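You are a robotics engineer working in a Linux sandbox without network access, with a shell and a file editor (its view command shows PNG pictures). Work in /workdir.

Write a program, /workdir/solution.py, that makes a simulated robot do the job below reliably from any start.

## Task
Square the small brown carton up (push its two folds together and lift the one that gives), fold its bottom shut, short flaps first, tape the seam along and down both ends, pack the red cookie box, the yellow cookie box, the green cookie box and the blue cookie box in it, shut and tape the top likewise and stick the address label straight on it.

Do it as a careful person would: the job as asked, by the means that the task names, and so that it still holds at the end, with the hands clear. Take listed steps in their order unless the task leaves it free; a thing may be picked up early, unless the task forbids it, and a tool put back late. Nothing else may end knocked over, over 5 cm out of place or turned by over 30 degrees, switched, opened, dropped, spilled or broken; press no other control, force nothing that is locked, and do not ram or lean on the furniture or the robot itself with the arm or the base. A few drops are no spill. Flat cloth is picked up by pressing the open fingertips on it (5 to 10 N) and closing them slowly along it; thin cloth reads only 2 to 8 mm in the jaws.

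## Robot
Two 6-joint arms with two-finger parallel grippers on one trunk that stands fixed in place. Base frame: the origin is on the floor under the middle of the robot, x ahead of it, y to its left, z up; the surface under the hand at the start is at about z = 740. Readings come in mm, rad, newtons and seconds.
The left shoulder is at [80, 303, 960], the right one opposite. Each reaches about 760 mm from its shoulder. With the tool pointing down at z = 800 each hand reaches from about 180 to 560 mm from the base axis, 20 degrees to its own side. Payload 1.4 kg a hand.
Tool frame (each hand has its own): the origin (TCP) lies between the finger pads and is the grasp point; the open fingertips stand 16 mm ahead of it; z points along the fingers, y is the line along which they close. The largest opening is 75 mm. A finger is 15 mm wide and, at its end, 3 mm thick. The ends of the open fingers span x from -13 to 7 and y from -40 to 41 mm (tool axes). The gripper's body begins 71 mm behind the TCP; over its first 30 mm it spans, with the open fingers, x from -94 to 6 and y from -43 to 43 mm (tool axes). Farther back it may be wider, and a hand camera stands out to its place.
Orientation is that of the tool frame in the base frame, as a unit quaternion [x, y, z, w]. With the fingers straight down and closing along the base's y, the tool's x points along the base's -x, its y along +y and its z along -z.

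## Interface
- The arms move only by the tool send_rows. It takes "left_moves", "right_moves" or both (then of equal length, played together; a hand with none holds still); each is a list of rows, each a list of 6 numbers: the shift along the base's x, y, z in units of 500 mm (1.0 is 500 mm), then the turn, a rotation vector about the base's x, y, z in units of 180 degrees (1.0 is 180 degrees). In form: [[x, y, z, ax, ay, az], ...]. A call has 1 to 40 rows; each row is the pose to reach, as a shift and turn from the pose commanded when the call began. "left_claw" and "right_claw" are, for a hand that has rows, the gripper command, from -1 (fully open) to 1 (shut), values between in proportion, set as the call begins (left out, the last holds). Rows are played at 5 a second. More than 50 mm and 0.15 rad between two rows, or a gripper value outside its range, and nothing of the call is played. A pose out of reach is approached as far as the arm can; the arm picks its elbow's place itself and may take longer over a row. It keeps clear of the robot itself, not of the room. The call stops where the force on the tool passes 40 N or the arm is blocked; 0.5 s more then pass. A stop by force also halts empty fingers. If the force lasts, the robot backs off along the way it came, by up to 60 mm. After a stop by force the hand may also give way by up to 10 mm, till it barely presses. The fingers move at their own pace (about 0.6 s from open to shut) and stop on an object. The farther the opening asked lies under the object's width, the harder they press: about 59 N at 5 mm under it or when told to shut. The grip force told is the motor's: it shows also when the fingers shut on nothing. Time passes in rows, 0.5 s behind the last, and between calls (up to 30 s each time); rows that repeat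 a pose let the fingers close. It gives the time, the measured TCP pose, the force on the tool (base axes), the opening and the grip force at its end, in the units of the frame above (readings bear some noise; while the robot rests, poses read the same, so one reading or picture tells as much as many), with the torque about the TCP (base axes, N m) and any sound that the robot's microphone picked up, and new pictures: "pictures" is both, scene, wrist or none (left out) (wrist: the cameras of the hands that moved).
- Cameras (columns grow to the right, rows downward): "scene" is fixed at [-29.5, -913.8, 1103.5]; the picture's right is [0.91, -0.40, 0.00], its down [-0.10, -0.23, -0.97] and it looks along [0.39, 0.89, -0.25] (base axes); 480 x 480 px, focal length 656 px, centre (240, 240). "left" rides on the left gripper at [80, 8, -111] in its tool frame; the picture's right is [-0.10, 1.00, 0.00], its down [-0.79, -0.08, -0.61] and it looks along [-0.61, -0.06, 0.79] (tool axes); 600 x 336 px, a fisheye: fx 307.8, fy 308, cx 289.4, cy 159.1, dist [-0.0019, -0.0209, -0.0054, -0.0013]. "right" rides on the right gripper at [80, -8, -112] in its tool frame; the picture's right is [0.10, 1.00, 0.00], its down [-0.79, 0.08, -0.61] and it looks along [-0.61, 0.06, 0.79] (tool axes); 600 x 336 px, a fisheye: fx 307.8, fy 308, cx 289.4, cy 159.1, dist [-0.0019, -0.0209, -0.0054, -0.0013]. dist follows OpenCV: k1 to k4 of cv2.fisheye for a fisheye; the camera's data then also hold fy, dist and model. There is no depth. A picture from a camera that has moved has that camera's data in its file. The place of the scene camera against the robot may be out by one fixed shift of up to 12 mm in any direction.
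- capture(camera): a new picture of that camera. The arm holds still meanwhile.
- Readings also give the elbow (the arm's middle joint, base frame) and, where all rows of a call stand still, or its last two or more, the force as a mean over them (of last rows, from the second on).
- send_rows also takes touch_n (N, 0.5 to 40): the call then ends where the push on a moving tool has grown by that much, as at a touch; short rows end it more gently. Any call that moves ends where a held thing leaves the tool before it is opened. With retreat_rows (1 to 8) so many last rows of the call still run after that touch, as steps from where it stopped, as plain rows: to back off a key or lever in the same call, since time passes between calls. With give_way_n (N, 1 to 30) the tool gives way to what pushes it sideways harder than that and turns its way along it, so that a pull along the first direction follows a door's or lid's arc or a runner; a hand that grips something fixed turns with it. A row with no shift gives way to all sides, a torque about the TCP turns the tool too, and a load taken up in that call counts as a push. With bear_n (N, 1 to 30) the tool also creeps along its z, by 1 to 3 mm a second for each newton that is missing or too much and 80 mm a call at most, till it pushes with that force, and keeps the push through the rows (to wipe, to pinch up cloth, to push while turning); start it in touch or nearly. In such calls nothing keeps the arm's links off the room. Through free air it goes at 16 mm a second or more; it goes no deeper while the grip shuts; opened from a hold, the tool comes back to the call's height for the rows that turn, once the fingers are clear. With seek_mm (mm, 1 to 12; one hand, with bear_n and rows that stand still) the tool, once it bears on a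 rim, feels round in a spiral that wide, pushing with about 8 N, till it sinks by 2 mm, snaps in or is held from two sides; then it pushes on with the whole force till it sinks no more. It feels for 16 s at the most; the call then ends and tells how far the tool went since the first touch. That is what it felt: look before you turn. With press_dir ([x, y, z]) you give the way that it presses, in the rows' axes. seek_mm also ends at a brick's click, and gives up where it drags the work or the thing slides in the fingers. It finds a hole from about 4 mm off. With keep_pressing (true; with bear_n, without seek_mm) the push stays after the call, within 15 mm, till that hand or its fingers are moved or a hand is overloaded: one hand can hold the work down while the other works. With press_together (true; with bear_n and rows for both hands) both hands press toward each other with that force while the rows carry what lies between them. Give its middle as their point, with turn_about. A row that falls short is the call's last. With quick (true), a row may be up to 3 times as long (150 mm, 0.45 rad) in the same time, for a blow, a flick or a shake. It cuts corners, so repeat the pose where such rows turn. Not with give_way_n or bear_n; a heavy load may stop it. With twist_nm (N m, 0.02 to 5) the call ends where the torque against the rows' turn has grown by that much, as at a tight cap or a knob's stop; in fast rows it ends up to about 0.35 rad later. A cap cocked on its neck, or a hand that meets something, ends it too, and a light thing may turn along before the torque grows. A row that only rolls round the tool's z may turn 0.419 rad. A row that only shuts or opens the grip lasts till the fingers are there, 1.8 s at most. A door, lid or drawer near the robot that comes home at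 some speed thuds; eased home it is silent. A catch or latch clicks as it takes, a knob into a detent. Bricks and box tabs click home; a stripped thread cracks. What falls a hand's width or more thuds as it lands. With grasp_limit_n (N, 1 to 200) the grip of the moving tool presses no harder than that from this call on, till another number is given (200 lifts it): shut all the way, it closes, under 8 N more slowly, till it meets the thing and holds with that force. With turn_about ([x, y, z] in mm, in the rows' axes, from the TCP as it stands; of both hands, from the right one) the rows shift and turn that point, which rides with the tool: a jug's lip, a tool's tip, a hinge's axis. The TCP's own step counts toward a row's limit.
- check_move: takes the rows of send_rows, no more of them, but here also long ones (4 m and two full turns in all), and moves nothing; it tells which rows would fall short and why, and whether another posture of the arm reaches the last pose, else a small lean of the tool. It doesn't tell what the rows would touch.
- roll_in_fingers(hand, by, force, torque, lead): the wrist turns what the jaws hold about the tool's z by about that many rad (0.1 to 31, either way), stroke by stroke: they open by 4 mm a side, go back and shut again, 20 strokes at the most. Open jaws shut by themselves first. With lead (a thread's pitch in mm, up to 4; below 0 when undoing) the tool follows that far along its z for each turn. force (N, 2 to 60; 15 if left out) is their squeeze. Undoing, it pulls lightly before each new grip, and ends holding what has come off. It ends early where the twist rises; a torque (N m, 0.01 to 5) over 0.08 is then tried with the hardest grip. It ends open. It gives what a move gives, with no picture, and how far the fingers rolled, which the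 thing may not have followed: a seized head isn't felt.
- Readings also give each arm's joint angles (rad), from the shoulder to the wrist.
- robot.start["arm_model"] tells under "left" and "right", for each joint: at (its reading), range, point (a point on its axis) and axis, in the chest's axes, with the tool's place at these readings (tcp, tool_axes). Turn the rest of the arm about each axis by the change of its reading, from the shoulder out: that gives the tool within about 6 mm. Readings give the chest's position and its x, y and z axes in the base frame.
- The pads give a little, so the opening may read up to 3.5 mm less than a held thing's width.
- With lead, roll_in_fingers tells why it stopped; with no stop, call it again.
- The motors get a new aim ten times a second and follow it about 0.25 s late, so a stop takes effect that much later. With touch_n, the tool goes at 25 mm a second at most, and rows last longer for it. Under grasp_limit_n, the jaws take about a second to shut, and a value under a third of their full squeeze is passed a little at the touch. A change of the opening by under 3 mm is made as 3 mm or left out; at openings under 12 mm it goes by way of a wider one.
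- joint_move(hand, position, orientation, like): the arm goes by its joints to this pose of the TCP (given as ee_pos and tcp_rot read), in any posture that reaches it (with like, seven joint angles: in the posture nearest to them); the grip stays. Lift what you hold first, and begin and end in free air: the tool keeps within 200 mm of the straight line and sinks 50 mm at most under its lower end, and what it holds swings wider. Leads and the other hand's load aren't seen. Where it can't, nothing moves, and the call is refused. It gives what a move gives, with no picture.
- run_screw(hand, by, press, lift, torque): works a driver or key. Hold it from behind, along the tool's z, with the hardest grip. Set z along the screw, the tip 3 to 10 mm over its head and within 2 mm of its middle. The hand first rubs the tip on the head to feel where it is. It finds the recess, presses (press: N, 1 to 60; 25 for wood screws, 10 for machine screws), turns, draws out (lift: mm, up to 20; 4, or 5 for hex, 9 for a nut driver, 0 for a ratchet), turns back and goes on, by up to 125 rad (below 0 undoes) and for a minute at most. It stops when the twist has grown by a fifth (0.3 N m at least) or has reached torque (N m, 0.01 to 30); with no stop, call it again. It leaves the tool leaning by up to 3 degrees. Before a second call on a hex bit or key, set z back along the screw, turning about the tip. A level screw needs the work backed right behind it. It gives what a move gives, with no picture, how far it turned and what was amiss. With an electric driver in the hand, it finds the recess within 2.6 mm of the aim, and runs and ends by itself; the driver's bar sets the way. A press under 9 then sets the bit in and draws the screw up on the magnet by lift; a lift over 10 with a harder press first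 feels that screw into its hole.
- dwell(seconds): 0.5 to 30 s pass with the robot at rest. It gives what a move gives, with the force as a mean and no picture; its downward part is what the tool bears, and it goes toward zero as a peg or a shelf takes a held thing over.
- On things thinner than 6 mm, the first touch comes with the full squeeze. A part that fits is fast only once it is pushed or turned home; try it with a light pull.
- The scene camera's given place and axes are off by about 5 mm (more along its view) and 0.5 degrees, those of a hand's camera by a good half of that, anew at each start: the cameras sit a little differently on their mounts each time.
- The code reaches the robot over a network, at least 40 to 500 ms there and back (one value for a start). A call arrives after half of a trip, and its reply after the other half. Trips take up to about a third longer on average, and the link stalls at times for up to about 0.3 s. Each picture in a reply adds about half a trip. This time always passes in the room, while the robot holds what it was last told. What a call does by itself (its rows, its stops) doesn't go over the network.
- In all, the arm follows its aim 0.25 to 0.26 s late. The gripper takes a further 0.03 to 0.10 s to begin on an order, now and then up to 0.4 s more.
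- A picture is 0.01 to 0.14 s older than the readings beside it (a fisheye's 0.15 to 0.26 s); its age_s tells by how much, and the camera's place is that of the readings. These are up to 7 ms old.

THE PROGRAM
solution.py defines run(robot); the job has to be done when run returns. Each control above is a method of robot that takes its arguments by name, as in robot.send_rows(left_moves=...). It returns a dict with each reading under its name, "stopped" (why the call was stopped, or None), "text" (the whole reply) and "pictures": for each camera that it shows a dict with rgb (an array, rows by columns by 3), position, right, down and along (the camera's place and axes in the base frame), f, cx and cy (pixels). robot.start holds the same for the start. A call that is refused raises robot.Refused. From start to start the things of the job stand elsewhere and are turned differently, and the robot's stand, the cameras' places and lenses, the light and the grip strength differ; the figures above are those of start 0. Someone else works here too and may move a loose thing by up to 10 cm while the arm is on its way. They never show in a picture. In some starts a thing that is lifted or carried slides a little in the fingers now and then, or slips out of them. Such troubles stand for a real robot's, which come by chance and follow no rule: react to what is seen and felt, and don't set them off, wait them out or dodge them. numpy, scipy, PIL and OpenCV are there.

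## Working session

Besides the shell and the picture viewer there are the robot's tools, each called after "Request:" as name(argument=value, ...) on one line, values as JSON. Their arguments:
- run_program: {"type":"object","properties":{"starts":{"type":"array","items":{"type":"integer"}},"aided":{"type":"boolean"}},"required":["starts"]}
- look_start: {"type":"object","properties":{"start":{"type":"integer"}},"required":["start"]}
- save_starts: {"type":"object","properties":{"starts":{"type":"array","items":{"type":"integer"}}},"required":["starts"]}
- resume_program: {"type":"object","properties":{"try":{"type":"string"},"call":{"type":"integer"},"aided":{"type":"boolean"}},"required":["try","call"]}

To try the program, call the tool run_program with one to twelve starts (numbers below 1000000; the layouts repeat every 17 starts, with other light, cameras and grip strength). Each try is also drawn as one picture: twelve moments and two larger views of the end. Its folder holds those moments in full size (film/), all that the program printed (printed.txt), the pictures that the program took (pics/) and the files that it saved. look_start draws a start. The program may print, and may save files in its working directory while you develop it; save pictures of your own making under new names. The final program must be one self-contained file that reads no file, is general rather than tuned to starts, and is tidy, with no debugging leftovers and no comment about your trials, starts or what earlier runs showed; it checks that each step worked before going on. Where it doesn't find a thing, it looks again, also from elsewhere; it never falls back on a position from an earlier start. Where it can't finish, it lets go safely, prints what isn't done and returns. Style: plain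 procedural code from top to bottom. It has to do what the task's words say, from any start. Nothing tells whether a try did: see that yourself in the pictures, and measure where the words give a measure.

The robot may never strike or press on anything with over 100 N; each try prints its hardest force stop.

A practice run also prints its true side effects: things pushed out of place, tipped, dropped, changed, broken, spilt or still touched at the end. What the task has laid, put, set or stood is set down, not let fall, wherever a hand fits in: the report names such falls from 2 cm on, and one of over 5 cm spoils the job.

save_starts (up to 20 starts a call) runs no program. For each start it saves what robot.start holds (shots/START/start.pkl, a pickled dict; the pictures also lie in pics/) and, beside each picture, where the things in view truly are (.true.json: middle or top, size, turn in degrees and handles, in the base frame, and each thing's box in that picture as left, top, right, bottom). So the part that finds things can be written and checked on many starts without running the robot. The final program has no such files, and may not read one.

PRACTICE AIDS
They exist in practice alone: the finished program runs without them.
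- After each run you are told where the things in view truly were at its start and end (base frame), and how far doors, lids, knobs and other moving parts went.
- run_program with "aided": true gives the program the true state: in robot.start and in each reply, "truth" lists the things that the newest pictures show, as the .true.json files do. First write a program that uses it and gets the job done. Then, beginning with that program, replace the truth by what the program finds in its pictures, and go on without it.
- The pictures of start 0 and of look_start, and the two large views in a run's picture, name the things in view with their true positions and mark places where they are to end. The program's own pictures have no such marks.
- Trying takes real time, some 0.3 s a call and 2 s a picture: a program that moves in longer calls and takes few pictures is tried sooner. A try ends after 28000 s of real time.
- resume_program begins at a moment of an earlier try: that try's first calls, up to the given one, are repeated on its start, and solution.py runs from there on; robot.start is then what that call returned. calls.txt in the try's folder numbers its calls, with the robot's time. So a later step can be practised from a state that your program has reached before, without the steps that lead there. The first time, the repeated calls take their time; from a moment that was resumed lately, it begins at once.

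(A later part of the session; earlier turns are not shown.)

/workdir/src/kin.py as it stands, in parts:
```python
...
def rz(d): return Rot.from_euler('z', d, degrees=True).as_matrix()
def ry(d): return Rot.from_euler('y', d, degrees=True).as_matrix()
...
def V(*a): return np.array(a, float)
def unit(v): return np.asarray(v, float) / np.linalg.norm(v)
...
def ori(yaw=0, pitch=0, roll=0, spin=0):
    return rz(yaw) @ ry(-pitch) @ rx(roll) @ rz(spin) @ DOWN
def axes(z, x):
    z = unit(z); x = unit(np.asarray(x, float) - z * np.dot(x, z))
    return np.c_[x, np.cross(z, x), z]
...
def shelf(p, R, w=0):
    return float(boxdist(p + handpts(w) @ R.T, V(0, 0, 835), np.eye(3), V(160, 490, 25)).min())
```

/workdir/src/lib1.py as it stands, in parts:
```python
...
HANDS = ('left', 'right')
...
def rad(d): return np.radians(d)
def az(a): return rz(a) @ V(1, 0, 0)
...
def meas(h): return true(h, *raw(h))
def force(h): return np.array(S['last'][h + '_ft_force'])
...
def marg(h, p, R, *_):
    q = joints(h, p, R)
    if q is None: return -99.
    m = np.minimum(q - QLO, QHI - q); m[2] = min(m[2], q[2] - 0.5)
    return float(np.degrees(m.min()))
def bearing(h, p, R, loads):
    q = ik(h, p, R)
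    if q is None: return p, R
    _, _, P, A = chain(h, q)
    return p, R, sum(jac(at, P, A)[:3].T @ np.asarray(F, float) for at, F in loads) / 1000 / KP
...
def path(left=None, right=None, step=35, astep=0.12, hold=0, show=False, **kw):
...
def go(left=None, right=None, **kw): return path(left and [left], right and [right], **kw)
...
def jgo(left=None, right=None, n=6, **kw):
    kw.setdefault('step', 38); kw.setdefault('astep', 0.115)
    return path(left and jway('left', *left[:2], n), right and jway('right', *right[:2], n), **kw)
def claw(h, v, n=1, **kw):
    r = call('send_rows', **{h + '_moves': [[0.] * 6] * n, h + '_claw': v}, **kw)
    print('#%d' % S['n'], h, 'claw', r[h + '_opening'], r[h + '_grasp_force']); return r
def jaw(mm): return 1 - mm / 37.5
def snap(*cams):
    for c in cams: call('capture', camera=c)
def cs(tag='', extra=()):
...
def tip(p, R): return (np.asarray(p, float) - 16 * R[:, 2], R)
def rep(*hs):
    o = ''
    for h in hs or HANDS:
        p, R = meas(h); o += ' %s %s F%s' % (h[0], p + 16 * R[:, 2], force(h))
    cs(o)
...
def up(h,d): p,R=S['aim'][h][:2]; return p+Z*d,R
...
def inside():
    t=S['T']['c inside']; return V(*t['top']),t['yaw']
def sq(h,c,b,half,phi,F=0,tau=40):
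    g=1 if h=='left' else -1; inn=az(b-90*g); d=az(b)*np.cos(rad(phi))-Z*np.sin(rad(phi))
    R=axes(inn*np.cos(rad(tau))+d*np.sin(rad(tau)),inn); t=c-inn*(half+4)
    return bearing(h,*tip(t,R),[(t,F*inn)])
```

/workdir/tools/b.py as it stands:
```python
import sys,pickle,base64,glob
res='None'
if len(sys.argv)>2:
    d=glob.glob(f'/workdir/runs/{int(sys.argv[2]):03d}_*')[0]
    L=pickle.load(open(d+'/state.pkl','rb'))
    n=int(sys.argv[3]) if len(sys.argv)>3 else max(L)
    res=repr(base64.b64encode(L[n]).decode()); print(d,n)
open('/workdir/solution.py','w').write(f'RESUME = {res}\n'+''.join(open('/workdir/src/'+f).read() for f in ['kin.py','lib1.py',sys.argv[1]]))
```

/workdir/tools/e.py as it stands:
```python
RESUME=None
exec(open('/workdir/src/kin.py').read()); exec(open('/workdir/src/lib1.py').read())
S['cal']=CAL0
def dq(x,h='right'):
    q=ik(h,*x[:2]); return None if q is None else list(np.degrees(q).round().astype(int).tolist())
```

```bash
cd /workdir && cat > /tmp/a.py <<'E'
exec(open('/workdir/tools/e.py').read())
L=[(371,-434,-90),(493,-393,-90),(701,141,-42),(442,-398,-86),(447,-472,-91),(606,-375,-100),(523,-371,-87),(501,-419,-78),(426,-418,-104),(369,-458,-93),(550,-449,-94)]
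def lp(e,a,beta,ob,s,d=14):
    F=rz(a)@ry(beta); z=F@az(ob); R=axes(z,s*np.cross(F[:,2],z))
    return tip(e+F[:,0]*d,R)
for s in (1,-1):
  for beta in (0,15,30):
    for ob in (-75,-60,-45,-30,-15,0,20):
        o=''
        for x,y,a in L:
            a+=90; P=lp(V(x,y,815)-57*az(a),a,beta,ob,s)
            o+=' %3.0f/%3.0f'%(marg('right',*P),min(99,shelf(*P,20)))
        print(s,beta,'%3d'%ob,o)
E
python3 /tmp/a.py
```

```text
1 0 -75  -47/ 39 -12/ 99 -99/ 99 -28/ 97 -25/ 99 -99/ 99  -7/ 99 -20/ 99 -19/ 99 -46/ 48   1/ 99
1 0 -60  -62/ -5 -23/ 99 -99/ 99 -40/ 54 -35/ 72   7/ 99 -17/ 99 -28/ 96 -30/ 92 -60/ -0  -8/ 99
1 0 -45  -72/-23 -32/ 81  10/ 99 -50/ 24 -42/ 37   1/ 99 -25/ 99 -32/ 73 -43/ 47 -69/-23 -15/ 99
1 0 -30  -72/-23 -37/ 62  18/ 99 -52/  8 -42/ 16  -6/ 99 -29/ 90 -30/ 66 -53/ 14 -68/-23 -18/ 99
1 0 -15  -60/-23 -35/ 57  12/ 99 -46/  8 -35/ 11  -9/ 99 -28/ 89 -22/ 74 -57/ -5 -57/-23 -17/ 99
1 0   0  -45/-23 -28/ 69 -99/ 99 -35/ 20 -24/ 23  -8/ 99 -21/ 99 -13/ 86 -51/ -7 -42/-23 -11/ 99
1 0  20  -26/ -9 -14/ 87 -99/ 99 -18/ 45  -9/ 67  -1/ 99  -9/ 99   1/ 99 -35/  6 -24/ -9   1/ 99
1 15 -75   -1/ 41 -19/ 99 -99/ 99   6/ 99  -3/ 99 -99/ 99  -6/ 99  -5/ 99  -6/ 99 -10/ 43   7/ 99
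1 15 -60  -41/ -1   7/ 99 -99/ 99 -15/ 60 -15/ 78  -4/ 99  12/ 99 -10/ 99 -26/ 96 -40/  5  17/ 99
1 15 -45  -57/-24  -6/ 87  16/ 99 -27/ 29 -20/ 43  18/ 99   0/ 99 -12/ 78  -3/ 54 -53/-23   9/ 99
1 15 -30  -54/-24 -11/ 67  23/ 99 -29/ 13 -18/ 22  22/ 99  -4/ 95  -6/ 70 -25/ 20 -49/-24   6/ 99
1 15 -15  -32/-24  -8/ 62  18/ 99 -19/ 12  -6/ 16  16/ 99  -2/ 93   6/ 75 -31/  1 -28/-24   8/ 99
1 15   0   -2/-21   2/ 69 -14/ 99  -1/ 21  11/ 25  17/ 99   7/ 99  23/ 89 -23/ -4   1/-15  16/ 99
1 15  20   14/ -9  23/ 91 -99/ 99  22/ 51  20/ 68  24/ 99  26/ 99  18/ 99  -0/  7  14/ -9  34/ 99
1 30 -75   -0/ 40 -26/ 99 -99/ 99   1/ 99  14/ 99 -99/ 99 -16/ 99  12/ 99 -28/ 99   9/ 42   5/ 99
1 30 -60   -5/ 16  17/ 99 -99/ 99  18/ 73  12/ 91 -15/ 99  19/ 99  12/ 99 -29/ 97  -5/ 23  24/ 99
1 30 -45  -20/ 10  25/ 99   2/ 99   8/ 51  10/ 65  11/ 99  28/ 99  15/ 96   8/ 77 -16/ 13  30/ 99
1 30 -30  -12/ 10  21/ 91  11/ 99  10/ 44  16/ 52  20/ 99  27/ 99  24/ 91  10/ 52  -7/ 10  33/ 99
1 30 -15    4/ 10  22/ 85   2/ 99  14/ 45  22/ 48  25/ 99  28/ 99  32/ 96   8/ 42   6/  8  37/ 99
1 30   0   15/ 13  29/ 89 -99/ 99  22/ 48  32/ 51  29/ 99  35/ 99  44/ 99  11/ 35  17/ 10  42/ 99
1 30  20   27/ 18  38/ 99 -99/ 99  31/ 72  30/ 81  34/ 99  40/ 99  29/ 99  23/ 26  27/ 19  41/ 99
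-1 0 -75  -22/ 29   1/ 99 -99/ 99  -7/ 93  -4/ 99 -99/ 99   2/ 99  -1/ 99 -40/ 99 -21/ 33   5/ 99
-1 0 -60  -35/  6  -3/ 99 -99/ 99 -18/ 73 -15/ 83   5/ 99   2/ 99 -11/ 99  -8/ 84 -34/  8  10/ 99
-1 0 -45  -50/ -6 -14/ 99 -99/ 99 -30/ 62 -27/ 71  18/ 99  -9/ 99 -21/ 99 -20/ 61 -49/ -6  -0/ 99
-1 0 -30  -65/-14 -25/ 99 -99/ 99 -42/ 47 -37/ 62   8/ 99 -18/ 99 -29/ 93 -32/ 50 -62/-14  -9/ 99
-1 0 -15  -73/-23 -33/ 80  13/ 99 -51/ 25 -42/ 35  -1/ 99 -26/ 99 -32/ 79 -45/ 38 -70/-23 -16/ 99
-1 0   0  -70/-23 -37/ 69  18/ 99 -52/ 13 -41/ 23  -7/ 99 -30/ 95 -29/ 67 -55/ 13 -67/-23 -18/ 99
-1 0  20  -52/-23 -32/ 57   2/ 99 -41/  7 -29/ 11  -9/ 99 -25/ 88 -18/ 72 -55/ -3 -49/-23 -14/ 99
-1 15 -75    4/ 28   3/ 99 -99/ 99   5/ 92  10/ 99 -99/ 99   3/ 99  13/ 99 -20/ 99   5/ 32   5/ 99
-1 15 -60   -5/  6  16/ 99 -99/ 99  10/ 73   6/ 83   8/ 99  17/ 99   5/ 99   6/ 84  -6/  8  20/ 99
-1 15 -45  -26/ -6  12/ 99 -99/ 99  -5/ 63  -5/ 71  22/ 99  17/ 99  -2/ 99  18/ 62 -25/ -6  23/ 99
-1 15 -30  -45/-12   1/ 99 -99/ 99 -18/ 50 -14/ 64  36/ 99   6/ 99  -7/ 96   2/ 50 -42/-13  14/ 99
-1 15 -15  -55/-25  -8/ 84  18/ 99 -26/ 28 -17/ 39  25/ 99  -1/ 99  -6/ 79 -16/ 43 -50/-25   8/ 99
-1 15   0  -44/-24  -9/ 69  23/ 99 -23/ 15 -10/ 23  18/ 99  -2/ 96   3/ 71 -29/ 17 -38/-24   8/ 99
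-1 15  20  -11/-23   2/ 62   9/ 99   5/ 12   5/ 16  16/ 99   8/ 93   0/ 78 -26/ -1 -10/-23  17/ 99
-1 30 -75    6/ 36   6/ 99 -99/ 99   7/ 99  11/ 99 -99/ 99   6/ 99  17/ 99  -7/ 99   7/ 40   7/ 99
-1 30 -60   20/ 20  18/ 99 -99/ 99  21/ 84  26/ 94  14/ 99  19/ 99  23/ 99  13/ 94  21/ 21  21/ 99
-1 30 -45    7/ 18  34/ 99 -99/ 99  24/ 76  20/ 84  26/ 99  35/ 99  20/ 99  24/ 75   6/ 18  34/ 99
-1 30 -30   -8/ 10  31/ 99 -99/ 99  15/ 64  16/ 79  42/ 99  32/ 99  19/ 99  26/ 64  -6/ 12  30/ 99
-1 30 -15  -12/ 10  24/ 99   4/ 99  11/ 47  17/ 58  38/ 99  28/ 99  15/ 94  15/ 58  -7/ 12  26/ 99
-1 30   0   -0/ 13  21/ 89   9/ 99  11/ 44  12/ 50  34/ 99  23/ 99   8/ 91   9/ 46   1/ 13  22/ 99
-1 30  20  -19/ 10  12/ 86 -99/ 99  -1/ 47  -6/ 48  29/ 99  13/ 99 -12/ 99   9/ 36 -19/  9  13/ 99
```

```bash
cd /workdir && cat >> src/lib1.py <<'E'
def lp(e,a,beta,ob,s=1,d=14):
    F=rz(a)@ry(beta); z=F@az(ob); R=axes(z,s*np.cross(F[:,2],z))
    return tip(e+F[:,0]*d,R)
def ls(tag=''):
    t=S['now'].get('address label'); print('#%d'%S['n'],tag,t and {k:v for k,v in t.items() if k not in ('name','box')},force('right'))
def lookat(h,c,eye,yaw):
    d=unit(c-eye); R=axes(d,-az(yaw)) if abs(d[2])>.95 else axes(d,-Z); R=R@ry(37.6); return eye-R@V(80,0,-112),R
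E
cat > src/p1.py <<'E'
def main():
    t=S['T']['address label']; a=t['yaw']+90; e=V(*t['centre'])-(57-15)*az(a)
    P=lp(e,a,40,10,d=0)
    jgo(right=(P[0]-50*P[1][:,2]+30*Z,P[1]),right_claw=jaw(44))
    path(right=[(P[0]-30*P[1][:,2],P[1]),P],step=15,hold=2,pictures='both'); ls()
    claw('right',1,2,pictures='both'); ls()
    go(right=up('right',25),step=6,hold=1,pictures='both'); ls()
    go(right=up('right',50),step=10,hold=1,pictures='both'); ls()
    go(right=up('right',90),step=15,hold=1,pictures='both'); ls()
E
python3 tools/b.py p1.py 71 164
```

```text
/workdir/runs/071_start0 164
```

Request:
resume_program(try="071_start0", call=164, aided=true)

```text
start 0: the program ran to its end; ended at 319 s after 6 calls; force stops 0; side effects: post label is still touched; picture: runs/072_start0/film.png
truly, at the start (base frame, mm): small brown carton middle [350.0, 84.0, 741.0], turned -99.0 degrees; red cookie box middle [305.0, 311.0, 759.0], turned -77.0 degrees; small brown carton inside top [306.0, 91.0, 818.0], turned -99.0 degrees; yellow cookie box middle [413.0, 425.0, 759.0], turned -144.0 degrees; green cookie box middle [437.0, 292.0, 759.0], turned -54.0 degrees; blue cookie box middle [534.0, 454.0, 759.0], turned 179.0 degrees; address label middle [371.0, -434.0, 815.0], turned -90.0 degrees; small brown carton back bottom flap middle [239.0, -50.0, 750.0], turned to 0.0 degrees (shut 90.0, open 0.0); small brown carton back wall middle [326.0, -64.0, 750.0], turned to 178.0 degrees (shut 90.0, open 0.0); small brown carton right wall middle [322.0, -89.0, 744.0], turned to 2.0 degrees (shut 90.0, open 0.0); small brown carton front bottom flap middle [263.0, 98.0, 741.0], turned to 0.0 degrees (shut 90.0, open 0.0); small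 brown carton left bottom flap middle [271.0, 122.0, 748.0], turned to 0.0 degrees (shut 90.0, open 0.0); small brown carton left wall middle [354.0, 108.0, 748.0], turned to 2.0 degrees (shut 90.0, open 0.0); small brown carton back top flap middle [413.0, -78.0, 750.0], turned to 0.0 degrees (shut 90.0, open 0.0); small brown carton right top flap middle [405.0, -103.0, 744.0], turned to -0.0 degrees (shut 90.0, open 0.0); small brown carton front top flap middle [437.0, 70.0, 741.0], turned to 0.0 degrees (shut 90.0, open 0.0)
truly, at the end (base frame, mm): small brown carton middle [321.0, 9.0, 865.0], turned -153.0 degrees; red cookie box middle [305.0, 311.0, 759.0], turned -77.0 degrees; small brown carton inside top [355.0, -60.0, 910.0], turned -153.0 degrees; address label middle [357.0, -434.0, 945.0], turned -91.0 degrees; label feeder middle [398.0, -434.0, 777.0], turned -90.0 degrees; small brown carton front bottom flap middle [338.0, -25.0, 915.0], turned to 90.3 degrees (shut 90.0, open 0.0); red tape gun middle [448.0, -262.0, 769.0], turned 19.0 degrees; small brown carton back wall middle [389.0, -128.0, 865.0], turned to 90.2 degrees (shut 90.0, open 0.0); small brown carton back bottom flap middle [372.0, -94.0, 915.0], turned to 90.3 degrees (shut 90.0, open 0.0); small brown carton front top flap middle [320.0, 9.0, 778.0], turned to -1.2 degrees (shut 90.0, open 0.0); small brown carton right bottom flap middle [298.0, -88.0, 912.0], turned to 90.0 degrees (shut 90.0, open 0.0); small brown carton right wall middle [264.0, -106.0, 865.0], turned to 89.8 degrees (shut 90.0, open 0.0); small brown carton back top flap middle [389.0, -127.0, 778.0], turned to 1.5 degrees (shut 90.0, open 0.0); small brown carton right top flap middle [264.0, -105.0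, 781.0], turned to -0.0 degrees (shut 90.0, open 0.0); carton leaflet middle [651.0, 85.0, 873.0], turned -93.0 degrees
truly, parts that move: small brown carton back bottom flap turns from 90 (shut) to 0 (open) degrees: 0 at the start, 0 to 90.3 on the way, 90.3 at the end; small brown carton back wall turns from 90 (shut) to 0 (open) degrees: 178 at the start, 90.2 to 178 on the way, 90.2 at the end; small brown carton right wall turns from 90 (shut) to 0 (open) degrees: 2 at the start, 2 to 89.8 on the way, 89.8 at the end; small brown carton front bottom flap turns from 90 (shut) to 0 (open) degrees: 0 at the start, 0 to 90.3 on the way, 90.3 at the end; small brown carton left bottom flap turns from 90 (shut) to 0 (open) degrees: 0 at the start, 0 to 0 on the way, 0 at the end; small brown carton left wall turns from 90 (shut) to 0 (open) degrees: 2 at the start, 2 to 2 on the way, 2 at the end; small brown carton back top flap turns from 90 (shut) to 0 (open) degrees: 0 at the start, 0 to 5.2 on the way, 1.5 at the end; small brown carton right top flap turns from 90 (shut) to 0 (open) degrees: -0 at the start, -0 to -0 on the way, -0 at the end
#166  {'centre': [371.0, -434.0, 815.0], 'size': [76.0, 114.0, 0.0], 'yaw': -90.0, 'tilt': 0, 'foot_top_z': [814.0, 816.0]} [-0.2 -0.8  0.9]
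#167 right claw 0.2 59.7
#167  {'centre': [376.0, -435.0, 826.0], 'size': [76.0, 114.0, 0.0], 'yaw': -90.0, 'tilt': 0, 'foot_top_z': [815.0, 837.0]} [-6.6 -0.5  7.7]
#168  {'centre': [373.0, -434.0, 832.0], 'size': [76.0, 114.0, 0.0], 'yaw': -91.0, 'tilt': 14, 'foot_top_z': [815.0, 849.0]} [-0.1 -0.7 -1.3]
#169  {'centre': [359.0, -433.0, 856.0], 'size': [76.0, 114.0, 0.0], 'yaw': -91.0, 'tilt': 48, 'foot_top_z': [815.0, 898.0]} [-0.2  1.4 -0.8]
#170  {'centre': [357.0, -434.0, 945.0], 'size': [76.0, 114.0, 0.0], 'yaw': -91.0, 'tilt': 51, 'foot_top_z': [902.0, 988.0]} [ 1.2  0.2 -0.5]
calls 170
```

```bash
cd /workdir && python3 tools/v.py -c 4 -s 0.7 -10 -9 -8 -7 -4 -3 -2 -1
```

```text
/workdir/runs/072_start0 ['213_right', '213_scene', '214_right', '214_scene', '215_right', '215_scene', '216_right', '216_scene', '217_right', '217_scene'] (1512, 672)
```

View /workdir/view/a.png

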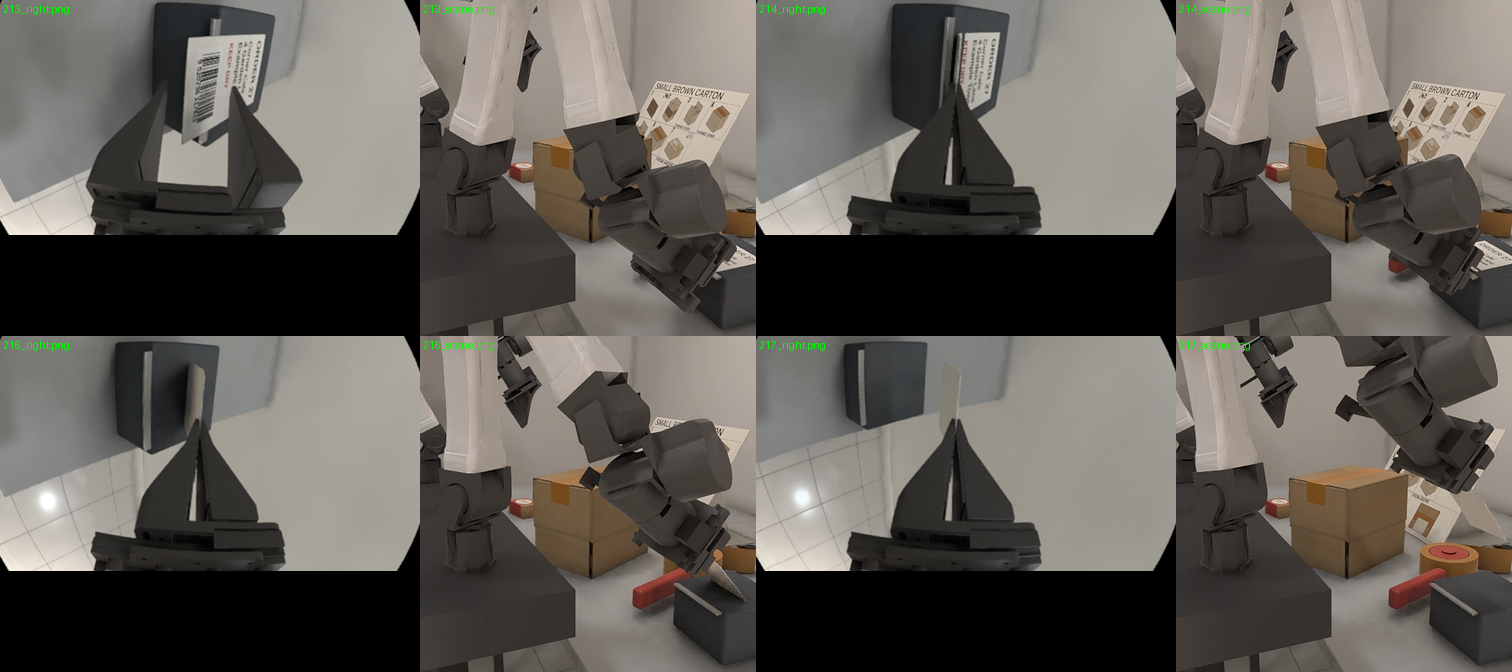

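```bash
cd /workdir
cat > src/p1.py <<'E'
def main():
    c,a=inside(); a+=180; c[2]=918; l=az(a); n=az(a+90); far=c-33*n+37*l; print('target',far-57*l)
    def P(th,b,up=0,back=0): return lp(far-(97*np.cos(rad(th))+back)*l+Z*(97*np.sin(rad(th))+up),a,b,10,d=0)
    L=lookat('left',far-50*l,far-20*l+170*n+90*Z,0); print(marg('left',*L))
    go(right=up('right',50))
    jgo(right=P(51,40,25),hold=1); ls()
    if marg('left',*L)>3: jgo(left=L)
    for th,b in ((51,40),(40,38),(25,35),(12,32),(4,30)):
        go(right=P(th,b),step=8,hold=1,pictures='scene'); ls()
    snap('left')
    p,R=P(4,30); go(right=(p+R[:,1]*np.sign(R[2,1])*8,R),right_claw=jaw(16),hold=2,pictures='both'); ls()
    p,R=S['aim']['right'][:2]
    for d in (10,20,40):
        go(right=(p-d*l,R),step=4,hold=1,pictures='scene'); ls()
    snap('left','right')
E
python3 tools/b.py p1.py 72 170
```

```text
/workdir/runs/072_start0 170
```

Request:
resume_program(try="072_start0", call=170, aided=true)

```text
start 0: the program ran to its end; ended at 340 s after 15 calls; force stops 0; side effects: none; picture: runs/073_start0/film.png
truly, at the start (base frame, mm): small brown carton middle [350.0, 84.0, 741.0], turned -99.0 degrees; red cookie box middle [305.0, 311.0, 759.0], turned -77.0 degrees; small brown carton inside top [306.0, 91.0, 818.0], turned -99.0 degrees; yellow cookie box middle [413.0, 425.0, 759.0], turned -144.0 degrees; green cookie box middle [437.0, 292.0, 759.0], turned -54.0 degrees; blue cookie box middle [534.0, 454.0, 759.0], turned 179.0 degrees; address label middle [371.0, -434.0, 815.0], turned -90.0 degrees; small brown carton back bottom flap middle [239.0, -50.0, 750.0], turned to 0.0 degrees (shut 90.0, open 0.0); small brown carton back wall middle [326.0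, -64.0, 750.0], turned to 178.0 degrees (shut 90.0, open 0.0); small brown carton right wall middle [322.0, -89.0, 744.0], turned to 2.0 degrees (shut 90.0, open 0.0); small brown carton front bottom flap middle [263.0, 98.0, 741.0], turned to 0.0 degrees (shut 90.0, open 0.0); small brown carton left bottom flap middle [271.0, 122.0, 748.0], turned to 0.0 degrees (shut 90.0, open 0.0); small brown carton left wall middle [354.0, 108.0, 748.0], turned to 2.0 degrees (shut 90.0, open 0.0); small brown carton back top flap middle [413.0, -78.0, 750.0], turned to 0.0 degrees (shut 90.0, open 0.0); small brown carton right top flap middle [405.0, -103.0, 744.0], turned to -0.0 degrees (shut 90.0, open 0.0); small brown carton front top flap middle [437.0, 70.0, 741.0], turned to 0.0 degrees (shut 90.0, open 0.0)
truly, at the end (base frame, mm): small brown carton middle [321.0, 9.0, 865.0], turned -153.0 degrees; red cookie box middle [305.0, 311.0, 759.0], turned -77.0 degrees; small brown carton inside top [356.0, -59.0, 910.0], turned -153.0 degrees; yellow cookie box middle [413.0, 425.0, 759.0], turned -144.0 degrees; green cookie box middle [437.0, 292.0, 759.0], turned -54.0 degrees; blue cookie box middle [534.0, 454.0, 759.0], turned 179.0 degrees; address label middle [356.0, -99.0, 917.0], turned -64.0 degrees; small brown carton front bottom flap middle [338.0, -24.0, 915.0], turned to 90.2 degrees (shut 90.0, open 0.0); small brown carton right bottom flap middle [299.0, -88.0, 912.0], turned to 89.9 degrees (shut 90.0, open 0.0); small brown carton back bottom flap middle [373.0, -93.0, 915.0], turned to 90.2 degrees (shut 90.0, open 0.0); small brown carton left bottom flap middle [412.0, -30.0, 912.0], turned to 89.9 degrees (shut 90.0, open 0.0); small brown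 carton right wall middle [265.0, -105.0, 865.0], turned to 89.8 degrees (shut 90.0, open 0.0); small brown carton back wall middle [390.0, -127.0, 865.0], turned to 90.2 degrees (shut 90.0, open 0.0); small brown carton left wall middle [446.0, -13.0, 865.0], turned to 89.8 degrees (shut 90.0, open 0.0); small brown carton right top flap middle [265.0, -105.0, 781.0], turned to -0.0 degrees (shut 90.0, open 0.0); small brown carton front top flap middle [321.0, 10.0, 778.0], turned to -0.7 degrees (shut 90.0, open 0.0)
truly, parts that move: small brown carton back bottom flap turns from 90 (shut) to 0 (open) degrees: 0 at the start, 0 to 90.3 on the way, 90.2 at the end; small brown carton back wall turns from 90 (shut) to 0 (open) degrees: 178 at the start, 90.2 to 178 on the way, 90.2 at the end; small brown carton right wall turns from 90 (shut) to 0 (open) degrees: 2 at the start, 2 to 89.8 on the way, 89.8 at the end; small brown carton front bottom flap turns from 90 (shut) to 0 (open) degrees: 0 at the start, 0 to 90.3 on the way, 90.2 at the end; small brown carton left bottom flap turns from 90 (shut) to 0 (open) degrees: 0 at the start, 0 to 90 on the way, 89.9 at the end; small brown carton left wall turns from 90 (shut) to 0 (open) degrees: 2 at the start, 2 to 89.8 on the way, 89.8 at the end; small brown carton back top flap turns from 90 (shut) to 0 (open) degrees: 0 at the start, 0 to 1.5 on the way, 1.2 at the end; small brown carton right top flap turns from 90 (shut) to 0 (open) degrees: -0 at the start, -0 to -0 on the way, -0 at the end
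target [352.2 -98.5 918. ]
36.248241216418265
#172  {'centre': [375.0, -93.0, 986.0], 'size': [76.0, 114.0, 0.0], 'yaw': -64.0, 'tilt': 50, 'foot_top_z': [944.0, 1029.0]} [ 1.8 -0.7  0.3]
#174  {'centre': [373.0, -93.0, 959.0], 'size': [76.0, 114.0, 0.0], 'yaw': -65.0, 'tilt': 50, 'foot_top_z': [917.0, 1002.0]} [0.6 0.  0.5]
#175  {'centre': [365.0, -93.0, 954.0], 'size': [76.0, 114.0, 0.0], 'yaw': -64.0, 'tilt': 42, 'foot_top_z': [917.0, 991.0]} [1.1 1.5 0.9]
#176  {'centre': [361.0, -96.0, 943.0], 'size': [76.0, 114.0, 0.0], 'yaw': -64.0, 'tilt': 27, 'foot_top_z': [917.0, 970.0]} [1.3 0.9 0.4]
#177  {'centre': [357.0, -98.0, 931.0], 'size': [76.0, 114.0, 0.0], 'yaw': -64.0, 'tilt': 8, 'foot_top_z': [917.0, 945.0]} [-0.2  0.9  2. ]
#178  {'centre': [359.0, -98.0, 926.0], 'size': [76.0, 114.0, 0.0], 'yaw': -64.0, 'tilt': 1, 'foot_top_z': [917.0, 936.0]} [-1.   0.9  2.2]
#180  {'centre': [357.0, -98.0, 924.0], 'size': [76.0, 114.0, 0.0], 'yaw': -64.0, 'tilt': 7, 'foot_top_z': [917.0, 932.0]} [ 0.1 -0.1 -1.3]
#181  {'centre': [357.0, -99.0, 923.0], 'size': [76.0, 114.0, 0.0], 'yaw': -64.0, 'tilt': 5, 'foot_top_z': [917.0, 930.0]} [0.7 1.8 0.1]
#182  {'centre': [356.0, -99.0, 917.0], 'size': [76.0, 114.0, 0.0], 'yaw': -64.0, 'tilt': 1, 'foot_top_z': [917.0, 918.0]} [1.  1.5 0. ]
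#183  {'centre': [356.0, -99.0, 917.0], 'size': [76.0, 114.0, 0.0], 'yaw': -64.0, 'tilt': 1, 'foot_top_z': [917.0, 918.0]} [ 1.4  0.2 -0.6]
calls 185
```

```bash
cd /workdir && python3 tools/v.py -c 3 -s 0.9 -8 -2 -1
```

```text
/workdir/runs/073_start0 ['219_right', '219_scene', '223_scene', '224_scene', '225_scene', '226_scene', '227_scene', '228_left', '229_right', '229_scene', '230_scene', '231_scene', '232_scene', '233_left', '234_right'] (1620, 302)
```

View /workdir/view/a.png

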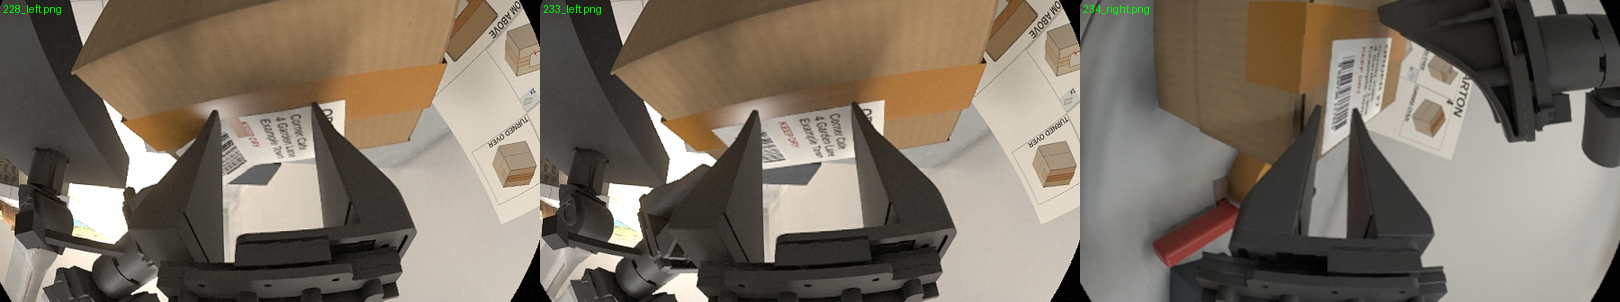

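```bash
cd /workdir
cat > src/p1.py <<'E'
def main():
    t=S['T']['carton leaflet']; c=V(*t['centre'])
    jgo(left=up('left',60)); jgo(left=(V(400,120,1000),ori(-3,95)),hold=2); snap('left')
    jgo(left=(V(500,190,960),ori(-3,95)),hold=2); snap('left')
    jgo(left=(V(500,85,980),ori(-3,90)),hold=2); snap('left')
    jgo(left=(V(500,-20,980),ori(-3,90)),hold=2); snap('left')
    jgo(left=(V(300,280,1000),ori(-20,30)))
    t=S['T']['address label']; c=V(*t['centre']); a=t['yaw']+90; l=az(a)
    def W(s,h,F=0): p=c+s*l+Z*h; return bearing('right',*tip(p,ori(a,15)),[(p,-F*Z)])
    go(right=up('right',50)); jgo(right=W(45,30),right_claw=jaw(40)); go(right=W(45,2,5),step=8,hold=1); ls()
    for s in (20,-10,-48): go(right=W(s,2,5),step=6); ls(); cs()
    go(right=W(-48,50),pictures='both'); ls()
E
python3 tools/b.py p1.py 73 185
```

```text
/workdir/runs/073_start0 185
```

Request:
resume_program(try="073_start0", call=185, aided=true)

```text
start 0: the program ran to its end; ended at 370 s after 17 calls; force stops 0; side effects: none; picture: runs/074_start0/film.png
truly, at the start (base frame, mm): small brown carton middle [350.0, 84.0, 741.0], turned -99.0 degrees; red cookie box middle [305.0, 311.0, 759.0], turned -77.0 degrees; small brown carton inside top [306.0, 91.0, 818.0], turned -99.0 degrees; yellow cookie box middle [413.0, 425.0, 759.0], turned -144.0 degrees; green cookie box middle [437.0, 292.0, 759.0], turned -54.0 degrees; blue cookie box middle [534.0, 454.0, 759.0], turned 179.0 degrees; address label middle [371.0, -434.0, 815.0], turned -90.0 degrees; small brown carton back bottom flap middle [239.0, -50.0, 750.0], turned to 0.0 degrees (shut 90.0, open 0.0); small brown carton back wall middle [326.0, -64.0, 750.0], turned to 178.0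 degrees (shut 90.0, open 0.0); small brown carton right wall middle [322.0, -89.0, 744.0], turned to 2.0 degrees (shut 90.0, open 0.0); small brown carton front bottom flap middle [263.0, 98.0, 741.0], turned to 0.0 degrees (shut 90.0, open 0.0); small brown carton left bottom flap middle [271.0, 122.0, 748.0], turned to 0.0 degrees (shut 90.0, open 0.0); small brown carton left wall middle [354.0, 108.0, 748.0], turned to 2.0 degrees (shut 90.0, open 0.0); small brown carton back top flap middle [413.0, -78.0, 750.0], turned to 0.0 degrees (shut 90.0, open 0.0); small brown carton right top flap middle [405.0, -103.0, 744.0], turned to -0.0 degrees (shut 90.0, open 0.0); small brown carton front top flap middle [437.0, 70.0, 741.0], turned to 0.0 degrees (shut 90.0, open 0.0)
truly, at the end (base frame, mm): small brown carton middle [268.0, -50.0, 865.0], turned -166.0 degrees; red cookie box middle [305.0, 311.0, 759.0], turned -77.0 degrees; small brown carton inside top [287.0, -124.0, 910.0], turned -166.0 degrees; yellow cookie box middle [413.0, 425.0, 759.0], turned -144.0 degrees; green cookie box middle [437.0, 292.0, 759.0], turned -54.0 degrees; blue cookie box middle [534.0, 454.0, 759.0], turned 179.0 degrees; address label middle [279.0, -163.0, 917.0], turned -76.0 degrees; small brown carton back bottom flap middle [297.0, -161.0, 915.0], turned to 90.2 degrees (shut 90.0, open 0.0); small brown carton left bottom flap middle [349.0, -108.0, 912.0], turned to 89.9 degrees (shut 90.0, open 0.0); small brown carton front bottom flap middle [278.0, -87.0, 915.0], turned to 90.2 degrees (shut 90.0, open 0.0); small brown carton right bottom flap middle [226.0, -140.0, 912.0], turned to 89.9 degrees (shut 90.0, open 0.0); small brown carton back wall middle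 [306.0, -198.0, 865.0], turned to 90.2 degrees (shut 90.0, open 0.0); small brown carton left wall middle [386.0, -99.0, 865.0], turned to 89.8 degrees (shut 90.0, open 0.0); small brown carton right wall middle [189.0, -149.0, 865.0], turned to 89.8 degrees (shut 90.0, open 0.0); small brown carton back top flap middle [306.0, -198.0, 778.0], turned to 0.8 degrees (shut 90.0, open 0.0); small brown carton right top flap middle [189.0, -149.0, 781.0], turned to -0.0 degrees (shut 90.0, open 0.0)
truly, parts that move: small brown carton back bottom flap turns from 90 (shut) to 0 (open) degrees: 0 at the start, 0 to 90.3 on the way, 90.2 at the end; small brown carton back wall turns from 90 (shut) to 0 (open) degrees: 178 at the start, 90.2 to 178 on the way, 90.2 at the end; small brown carton right wall turns from 90 (shut) to 0 (open) degrees: 2 at the start, 2 to 89.8 on the way, 89.8 at the end; small brown carton front bottom flap turns from 90 (shut) to 0 (open) degrees: 0 at the start, 0 to 90.3 on the way, 90.2 at the end; small brown carton left bottom flap turns from 90 (shut) to 0 (open) degrees: 0 at the start, 0 to 90 on the way, 89.9 at the end; small brown carton left wall turns from 90 (shut) to 0 (open) degrees: 2 at the start, 2 to 89.8 on the way, 89.8 at the end; small brown carton back top flap turns from 90 (shut) to 0 (open) degrees: 0 at the start, 0 to 1.5 on the way, 0.8 at the end; small brown carton right top flap turns from 90 (shut) to 0 (open) degrees: -0 at the start, -0 to -0 on the way, -0 at the end
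#198  {'centre': [350.0, -144.0, 917.0], 'size': [76.0, 114.0, 0.0], 'yaw': -74.0, 'tilt': 0, 'foot_top_z': [917.0, 917.0]} [ 0.5 -0.2  8.6]
#199  {'centre': [342.0, -146.0, 917.0], 'size': [76.0, 114.0, 0.0], 'yaw': -74.0, 'tilt': 0, 'foot_top_z': [917.0, 917.0]} [3.3 1.3 2.5]
#199  mid [ 348. -107.  865.] y-163 t90 th=89.8 
#200  {'centre': [313.0, -154.0, 917.0], 'size': [76.0, 114.0, 0.0], 'yaw': -75.0, 'tilt': 0, 'foot_top_z': [917.0, 917.0]} [2.3 1.  2.7]
#200  mid [ 320. -115.  865.] y-164 t90 th=89.8 
#201  {'centre': [279.0, -163.0, 917.0], 'size': [76.0, 114.0, 0.0], 'yaw': -76.0, 'tilt': 0, 'foot_top_z': [917.0, 917.0]} [2.5 1.3 3. ]
#201  mid [ 288. -124.  865.] y-166 t90 th=89.8 
#202  {'centre': [279.0, -163.0, 917.0], 'size': [76.0, 114.0, 0.0], 'yaw': -76.0, 'tilt': 0, 'foot_top_z': [917.0, 917.0]} [ 0.2 -0.1 -1.1]
calls 202
```

```bash
cd /workdir && python3 - <<'E'
import glob
from PIL import Image
P=[f for f in sorted(glob.glob('runs/074_start0/pics/*left.png')) if '/000_' not in f][-4:]
A=Image.new('RGB',(1680,940))
for i,f in enumerate(P): A.paste(Image.open(f).rotate(180).resize((840,470),Image.LANCZOS),(840*(i%2),470*(i//2)))
A.save('view/a.png')
E
```

```text
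(no output)
```

View /workdir/view/a.png

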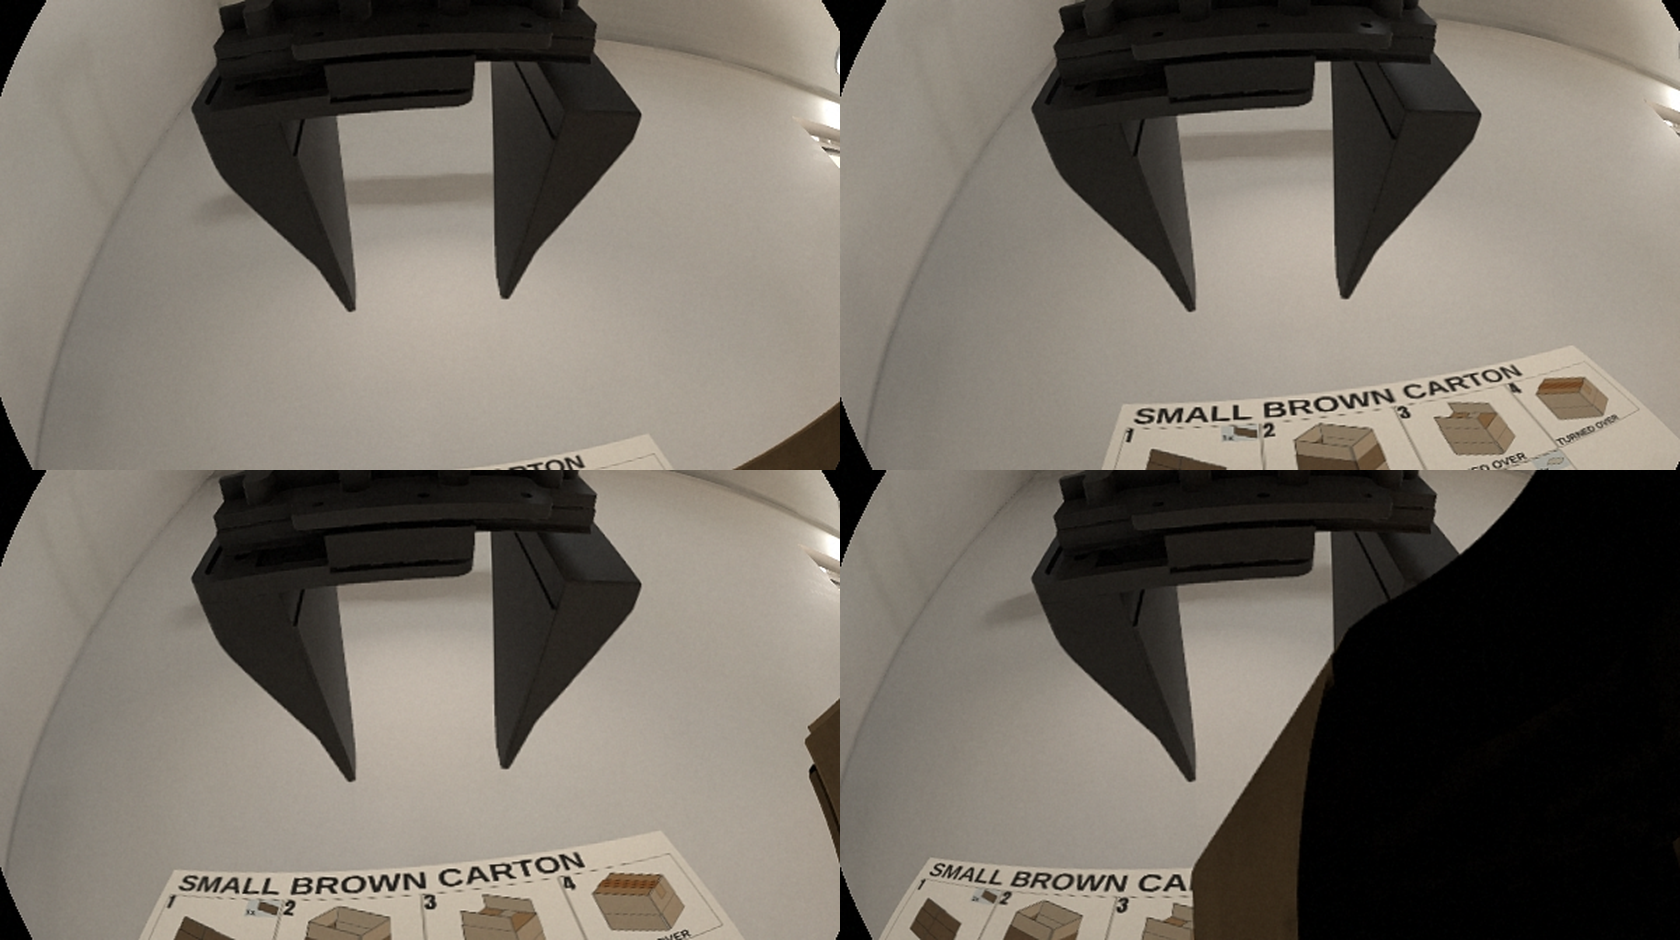

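```bash
cd /workdir
cat > /tmp/a.py <<'E'
exec(open('/workdir/tools/e.py').read())
for c,b in (((355,-60),27),((370,0),0),((390,60),-10),((390,60),0),((350,0),0),((420,0),0)):
  for tau in (30,40,50):
    o=''
    for h in HANDS:
        o+=' | '+' '.join('%3.0f'%marg(h,*sq(h,V(*c,z),b,78,phi,0,tau)) for phi,z in ((15,865),(30,865),(45,865),(75,915),(105,845),(120,845),(135,845),(30,795),(120,795)))
    print(c,b,tau,o)
E
python3 /tmp/a.py
```

```text
(355, -60) 27 30  | -29 -14 -12 -35 -56 -57 -44 -31 -57 |   5  12  19  -1 -15 -29 -48  12 -26
(355, -60) 27 40  | -20  -4 -16 -35 -49 -56 -61 -18 -56 |  10  17  24  11  -9 -27 -99  17 -22
(355, -60) 27 50  |  -4 -11 -23 -37 -44 -46 -47 -11 -46 |  19  25  32  20  -4 -26 -99  25 -20
(370, 0) 0 30  |  -4  18  20  17  16  18  19   3  18 |   2  21  19  15  15  16  14   9  16
(370, 0) 0 40  |  -8  18  19  16  16  18  11  -0  18 |  -3  21  18  15  15  17   5   6  17
(370, 0) 0 50  | -12  14  17  14  15  17   3  -2  17 |  -6  17  16  13  14  16  -2   4  16
(390, 60) -10 30  |  14  17  20  27  14  -1 -15  17   5 |  -4  10   1 -14 -25 -29 -31  -3 -29
(390, 60) -10 40  |  18  27  30  37  17  -1 -18  27   5 |  -5   9   1 -11 -17 -17 -14  -0 -17
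(390, 60) -10 50  |   9  28  37  41  17  -2 -23  26   4 |  -2   7  -1 -10 -12 -10  -6   5 -10
(390, 60) 0 30  |   7  24  25  27  29  18   3  20  25 |   6  15  10   1  -3  -2   0  11  -2
(390, 60) 0 40  |   0  23  29  32  32  16  -2  13  23 |   4  15  10   3   2   3   7  11   3
(390, 60) 0 50  |  -6  17  24  28  28  12  -7   7  19 |   3  14   9   3   3   6  -3  12   6
(350, 0) 0 30  |  -9  13  20  16  16  17  19  -3  17 |  -3  19  18  15  14  16  18   4  16
(350, 0) 0 40  | -14  14  18  15  16  17  15  -6  17 |  -8  18  17  14  14  16  10   0  16
(350, 0) 0 50  | -18   9  16  13  14  16   7  -9  16 | -12  13  15  12  13  15   2  -2  15
(420, 0) 0 30  |   7  24  21  18  18  19   8  15  19 |  13  22  20  17  17  18   2  21  18
(420, 0) 0 40  |   4  23  21  18  18  19  -1  13  19 |   9  22  19  16  17  15  -7  18  18
(420, 0) 0 50  |   1  22  19  16  17  13 -10  11  19 |   6  20  17  15  16   7 -17  17  14
```

```bash
cd /workdir && cat > src/p1.py <<'E'
def main():
    jgo(left=(V(480,150,900),ori(-3,35)),hold=2); snap('left')
    jgo(left=(V(540,100,830),ori(-3,30)),hold=2); snap('left')
    go(left=up('left',120)); jgo(left=(V(300,280,1000),ori(-20,30)))
    for k in range(4):
        c,a=inside(); a+=180; c[2]=918; print(c,a)
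        if k==3: break
        s=(-80,80,-80)[k]; p=c+az(a)*s; q=V(385+s,0,918)
        def W(p,h,F=0): p=p+Z*h; return bearing('right',*tip(p,ori(45,20)),[(p,-F*Z)])
        jgo(right=W(p,30),right_claw=jaw(5)); go(right=W(p,0,4),step=8,hold=1); go(right=W(q+unit(q-p)*8,0,4),step=8,hold=1); go(right=meas('right')); go(right=W(q,90),pictures='both')
    jgo(right=(V(300,-280,1000),ori(20,30)),right_claw=-1); c,a=inside(); a=(a+270)%180-90; c[2]=855
    def Q(c,a,half,phi,F=0): return {h:sq(h,c,a,half,phi,F) for h in HANDS}
    jgo(**Q(c+60*Z,a,130,30)); go(**Q(c,a,100,30)); go(**Q(c,a,78,30),step=6,hold=1); rep()
    go(**Q(c,a,76,30,7),step=3,hold=3,pictures='scene'); rep()
    c2=V(385,0,915)
    for phi in (30,60,90,120):
        go(**Q(c2,0,76,phi,7),step=12,astep=.06,hold=1,pictures='scene'); rep()
E
python3 tools/b.py p1.py 71 164
```

```text
/workdir/runs/071_start0 164
```

Request:
resume_program(try="071_start0", call=164, aided=true)

```text
start 0: the program crashed; ended at 325 s after 11 calls; force stops 0; side effects: none; picture: runs/075_start0/film.png
truly, at the start (base frame, mm): small brown carton middle [350.0, 84.0, 741.0], turned -99.0 degrees; red cookie box middle [305.0, 311.0, 759.0], turned -77.0 degrees; small brown carton inside top [306.0, 91.0, 818.0], turned -99.0 degrees; yellow cookie box middle [413.0, 425.0, 759.0], turned -144.0 degrees; green cookie box middle [437.0, 292.0, 759.0], turned -54.0 degrees; blue cookie box middle [534.0, 454.0, 759.0], turned 179.0 degrees; address label middle [371.0, -434.0, 815.0], turned -90.0 degrees; small brown carton back bottom flap middle [239.0, -50.0, 750.0], turned to 0.0 degrees (shut 90.0, open 0.0); small brown carton back wall middle [326.0, -64.0, 750.0], turned to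 178.0 degrees (shut 90.0, open 0.0); small brown carton right wall middle [322.0, -89.0, 744.0], turned to 2.0 degrees (shut 90.0, open 0.0); small brown carton front bottom flap middle [263.0, 98.0, 741.0], turned to 0.0 degrees (shut 90.0, open 0.0); small brown carton left bottom flap middle [271.0, 122.0, 748.0], turned to 0.0 degrees (shut 90.0, open 0.0); small brown carton left wall middle [354.0, 108.0, 748.0], turned to 2.0 degrees (shut 90.0, open 0.0); small brown carton back top flap middle [413.0, -78.0, 750.0], turned to 0.0 degrees (shut 90.0, open 0.0); small brown carton right top flap middle [405.0, -103.0, 744.0], turned to -0.0 degrees (shut 90.0, open 0.0); small brown carton front top flap middle [437.0, 70.0, 741.0], turned to 0.0 degrees (shut 90.0, open 0.0)
truly, at the end (base frame, mm): small brown carton middle [351.0, 102.0, 865.0], turned -156.0 degrees; red cookie box middle [305.0, 311.0, 759.0], turned -77.0 degrees; small brown carton inside top [382.0, 32.0, 910.0], turned -156.0 degrees; yellow cookie box middle [413.0, 425.0, 759.0], turned -144.0 degrees; green cookie box middle [437.0, 292.0, 759.0], turned -54.0 degrees; blue cookie box middle [534.0, 454.0, 759.0], turned 179.0 degrees; address label middle [371.0, -434.0, 815.0], turned -90.0 degrees; small brown carton right bottom flap middle [324.0, 6.0, 912.0], turned to 90.0 degrees (shut 90.0, open 0.0); small brown carton front bottom flap middle [366.0, 67.0, 915.0], turned to 90.3 degrees (shut 90.0, open 0.0); small brown carton back bottom flap middle [398.0, -3.0, 915.0], turned to 90.3 degrees (shut 90.0, open 0.0); small brown carton right wall middle [290.0, -10.0, 865.0], turned to 89.8 degrees (shut 90.0, open 0.0); small brown carton back wall middle [414.0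, -38.0, 865.0], turned to 90.2 degrees (shut 90.0, open 0.0); small brown carton right top flap middle [289.0, -10.0, 781.0], turned to -0.0 degrees (shut 90.0, open 0.0); small brown carton left wall middle [475.0, 74.0, 865.0], turned to 89.8 degrees (shut 90.0, open 0.0); small brown carton back top flap middle [414.0, -38.0, 778.0], turned to -0.5 degrees (shut 90.0, open 0.0); small brown carton left top flap middle [475.0, 74.0, 781.0], turned to 0.0 degrees (shut 90.0, open 0.0)
truly, parts that move: small brown carton back bottom flap turns from 90 (shut) to 0 (open) degrees: 0 at the start, 0 to 90.3 on the way, 90.3 at the end; small brown carton back wall turns from 90 (shut) to 0 (open) degrees: 178 at the start, 90.2 to 178 on the way, 90.2 at the end; small brown carton right wall turns from 90 (shut) to 0 (open) degrees: 2 at the start, 2 to 89.8 on the way, 89.8 at the end; small brown carton front bottom flap turns from 90 (shut) to 0 (open) degrees: 0 at the start, 0 to 90.3 on the way, 90.3 at the end; small brown carton left bottom flap turns from 90 (shut) to 0 (open) degrees: 0 at the start, 0 to 90 on the way, 90 at the end; small brown carton left wall turns from 90 (shut) to 0 (open) degrees: 2 at the start, 2 to 89.8 on the way, 89.8 at the end; small brown carton back top flap turns from 90 (shut) to 0 (open) degrees: 0 at the start, -0.5 to 1.5 on the way, -0.5 at the end; small brown carton right top flap turns from 90 (shut) to 0 (open) degrees: -0 at the start, -0 to -0 on the way, -0 at the end
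[355. -60. 918.] 27.0
[382.  32. 918.] 24.0
calls 175
Traceback (most recent call last):
  File "solution.py", line 98, in run
    try: main()
         ~~~~^^
  File "solution.py", line 351, in main
    jgo(right=W(p,30),right_claw=jaw(5)); go(right=W(p,0,4),step=8,hold=1); go(right=W(q+unit(q-p)*8,0,4),step=8,hold=1); go(right=meas('right')); go(right=W(q,90),pictures='both')
    ~~~^^^^^^^^^^^^^^^^^^^^^^^^^^^^^^^^^
  File "solution.py", line 188, in jgo
    return path(left and jway('left', *left[:2], n), right and jway('right', *right[:2], n), **kw)
                                                               ~~~~^^^^^^^^^^^^^^^^^^^^^^^^
  File "solution.py", line 185, in jway
    return [chain(h, q0 + (q1 - q0) * t)[:2] for t in np.linspace(0, 1, n + 1)[1:]]
                           ~~~^~~~
TypeError: unsupported operand type(s) for -: 'NoneType' and 'float'
```

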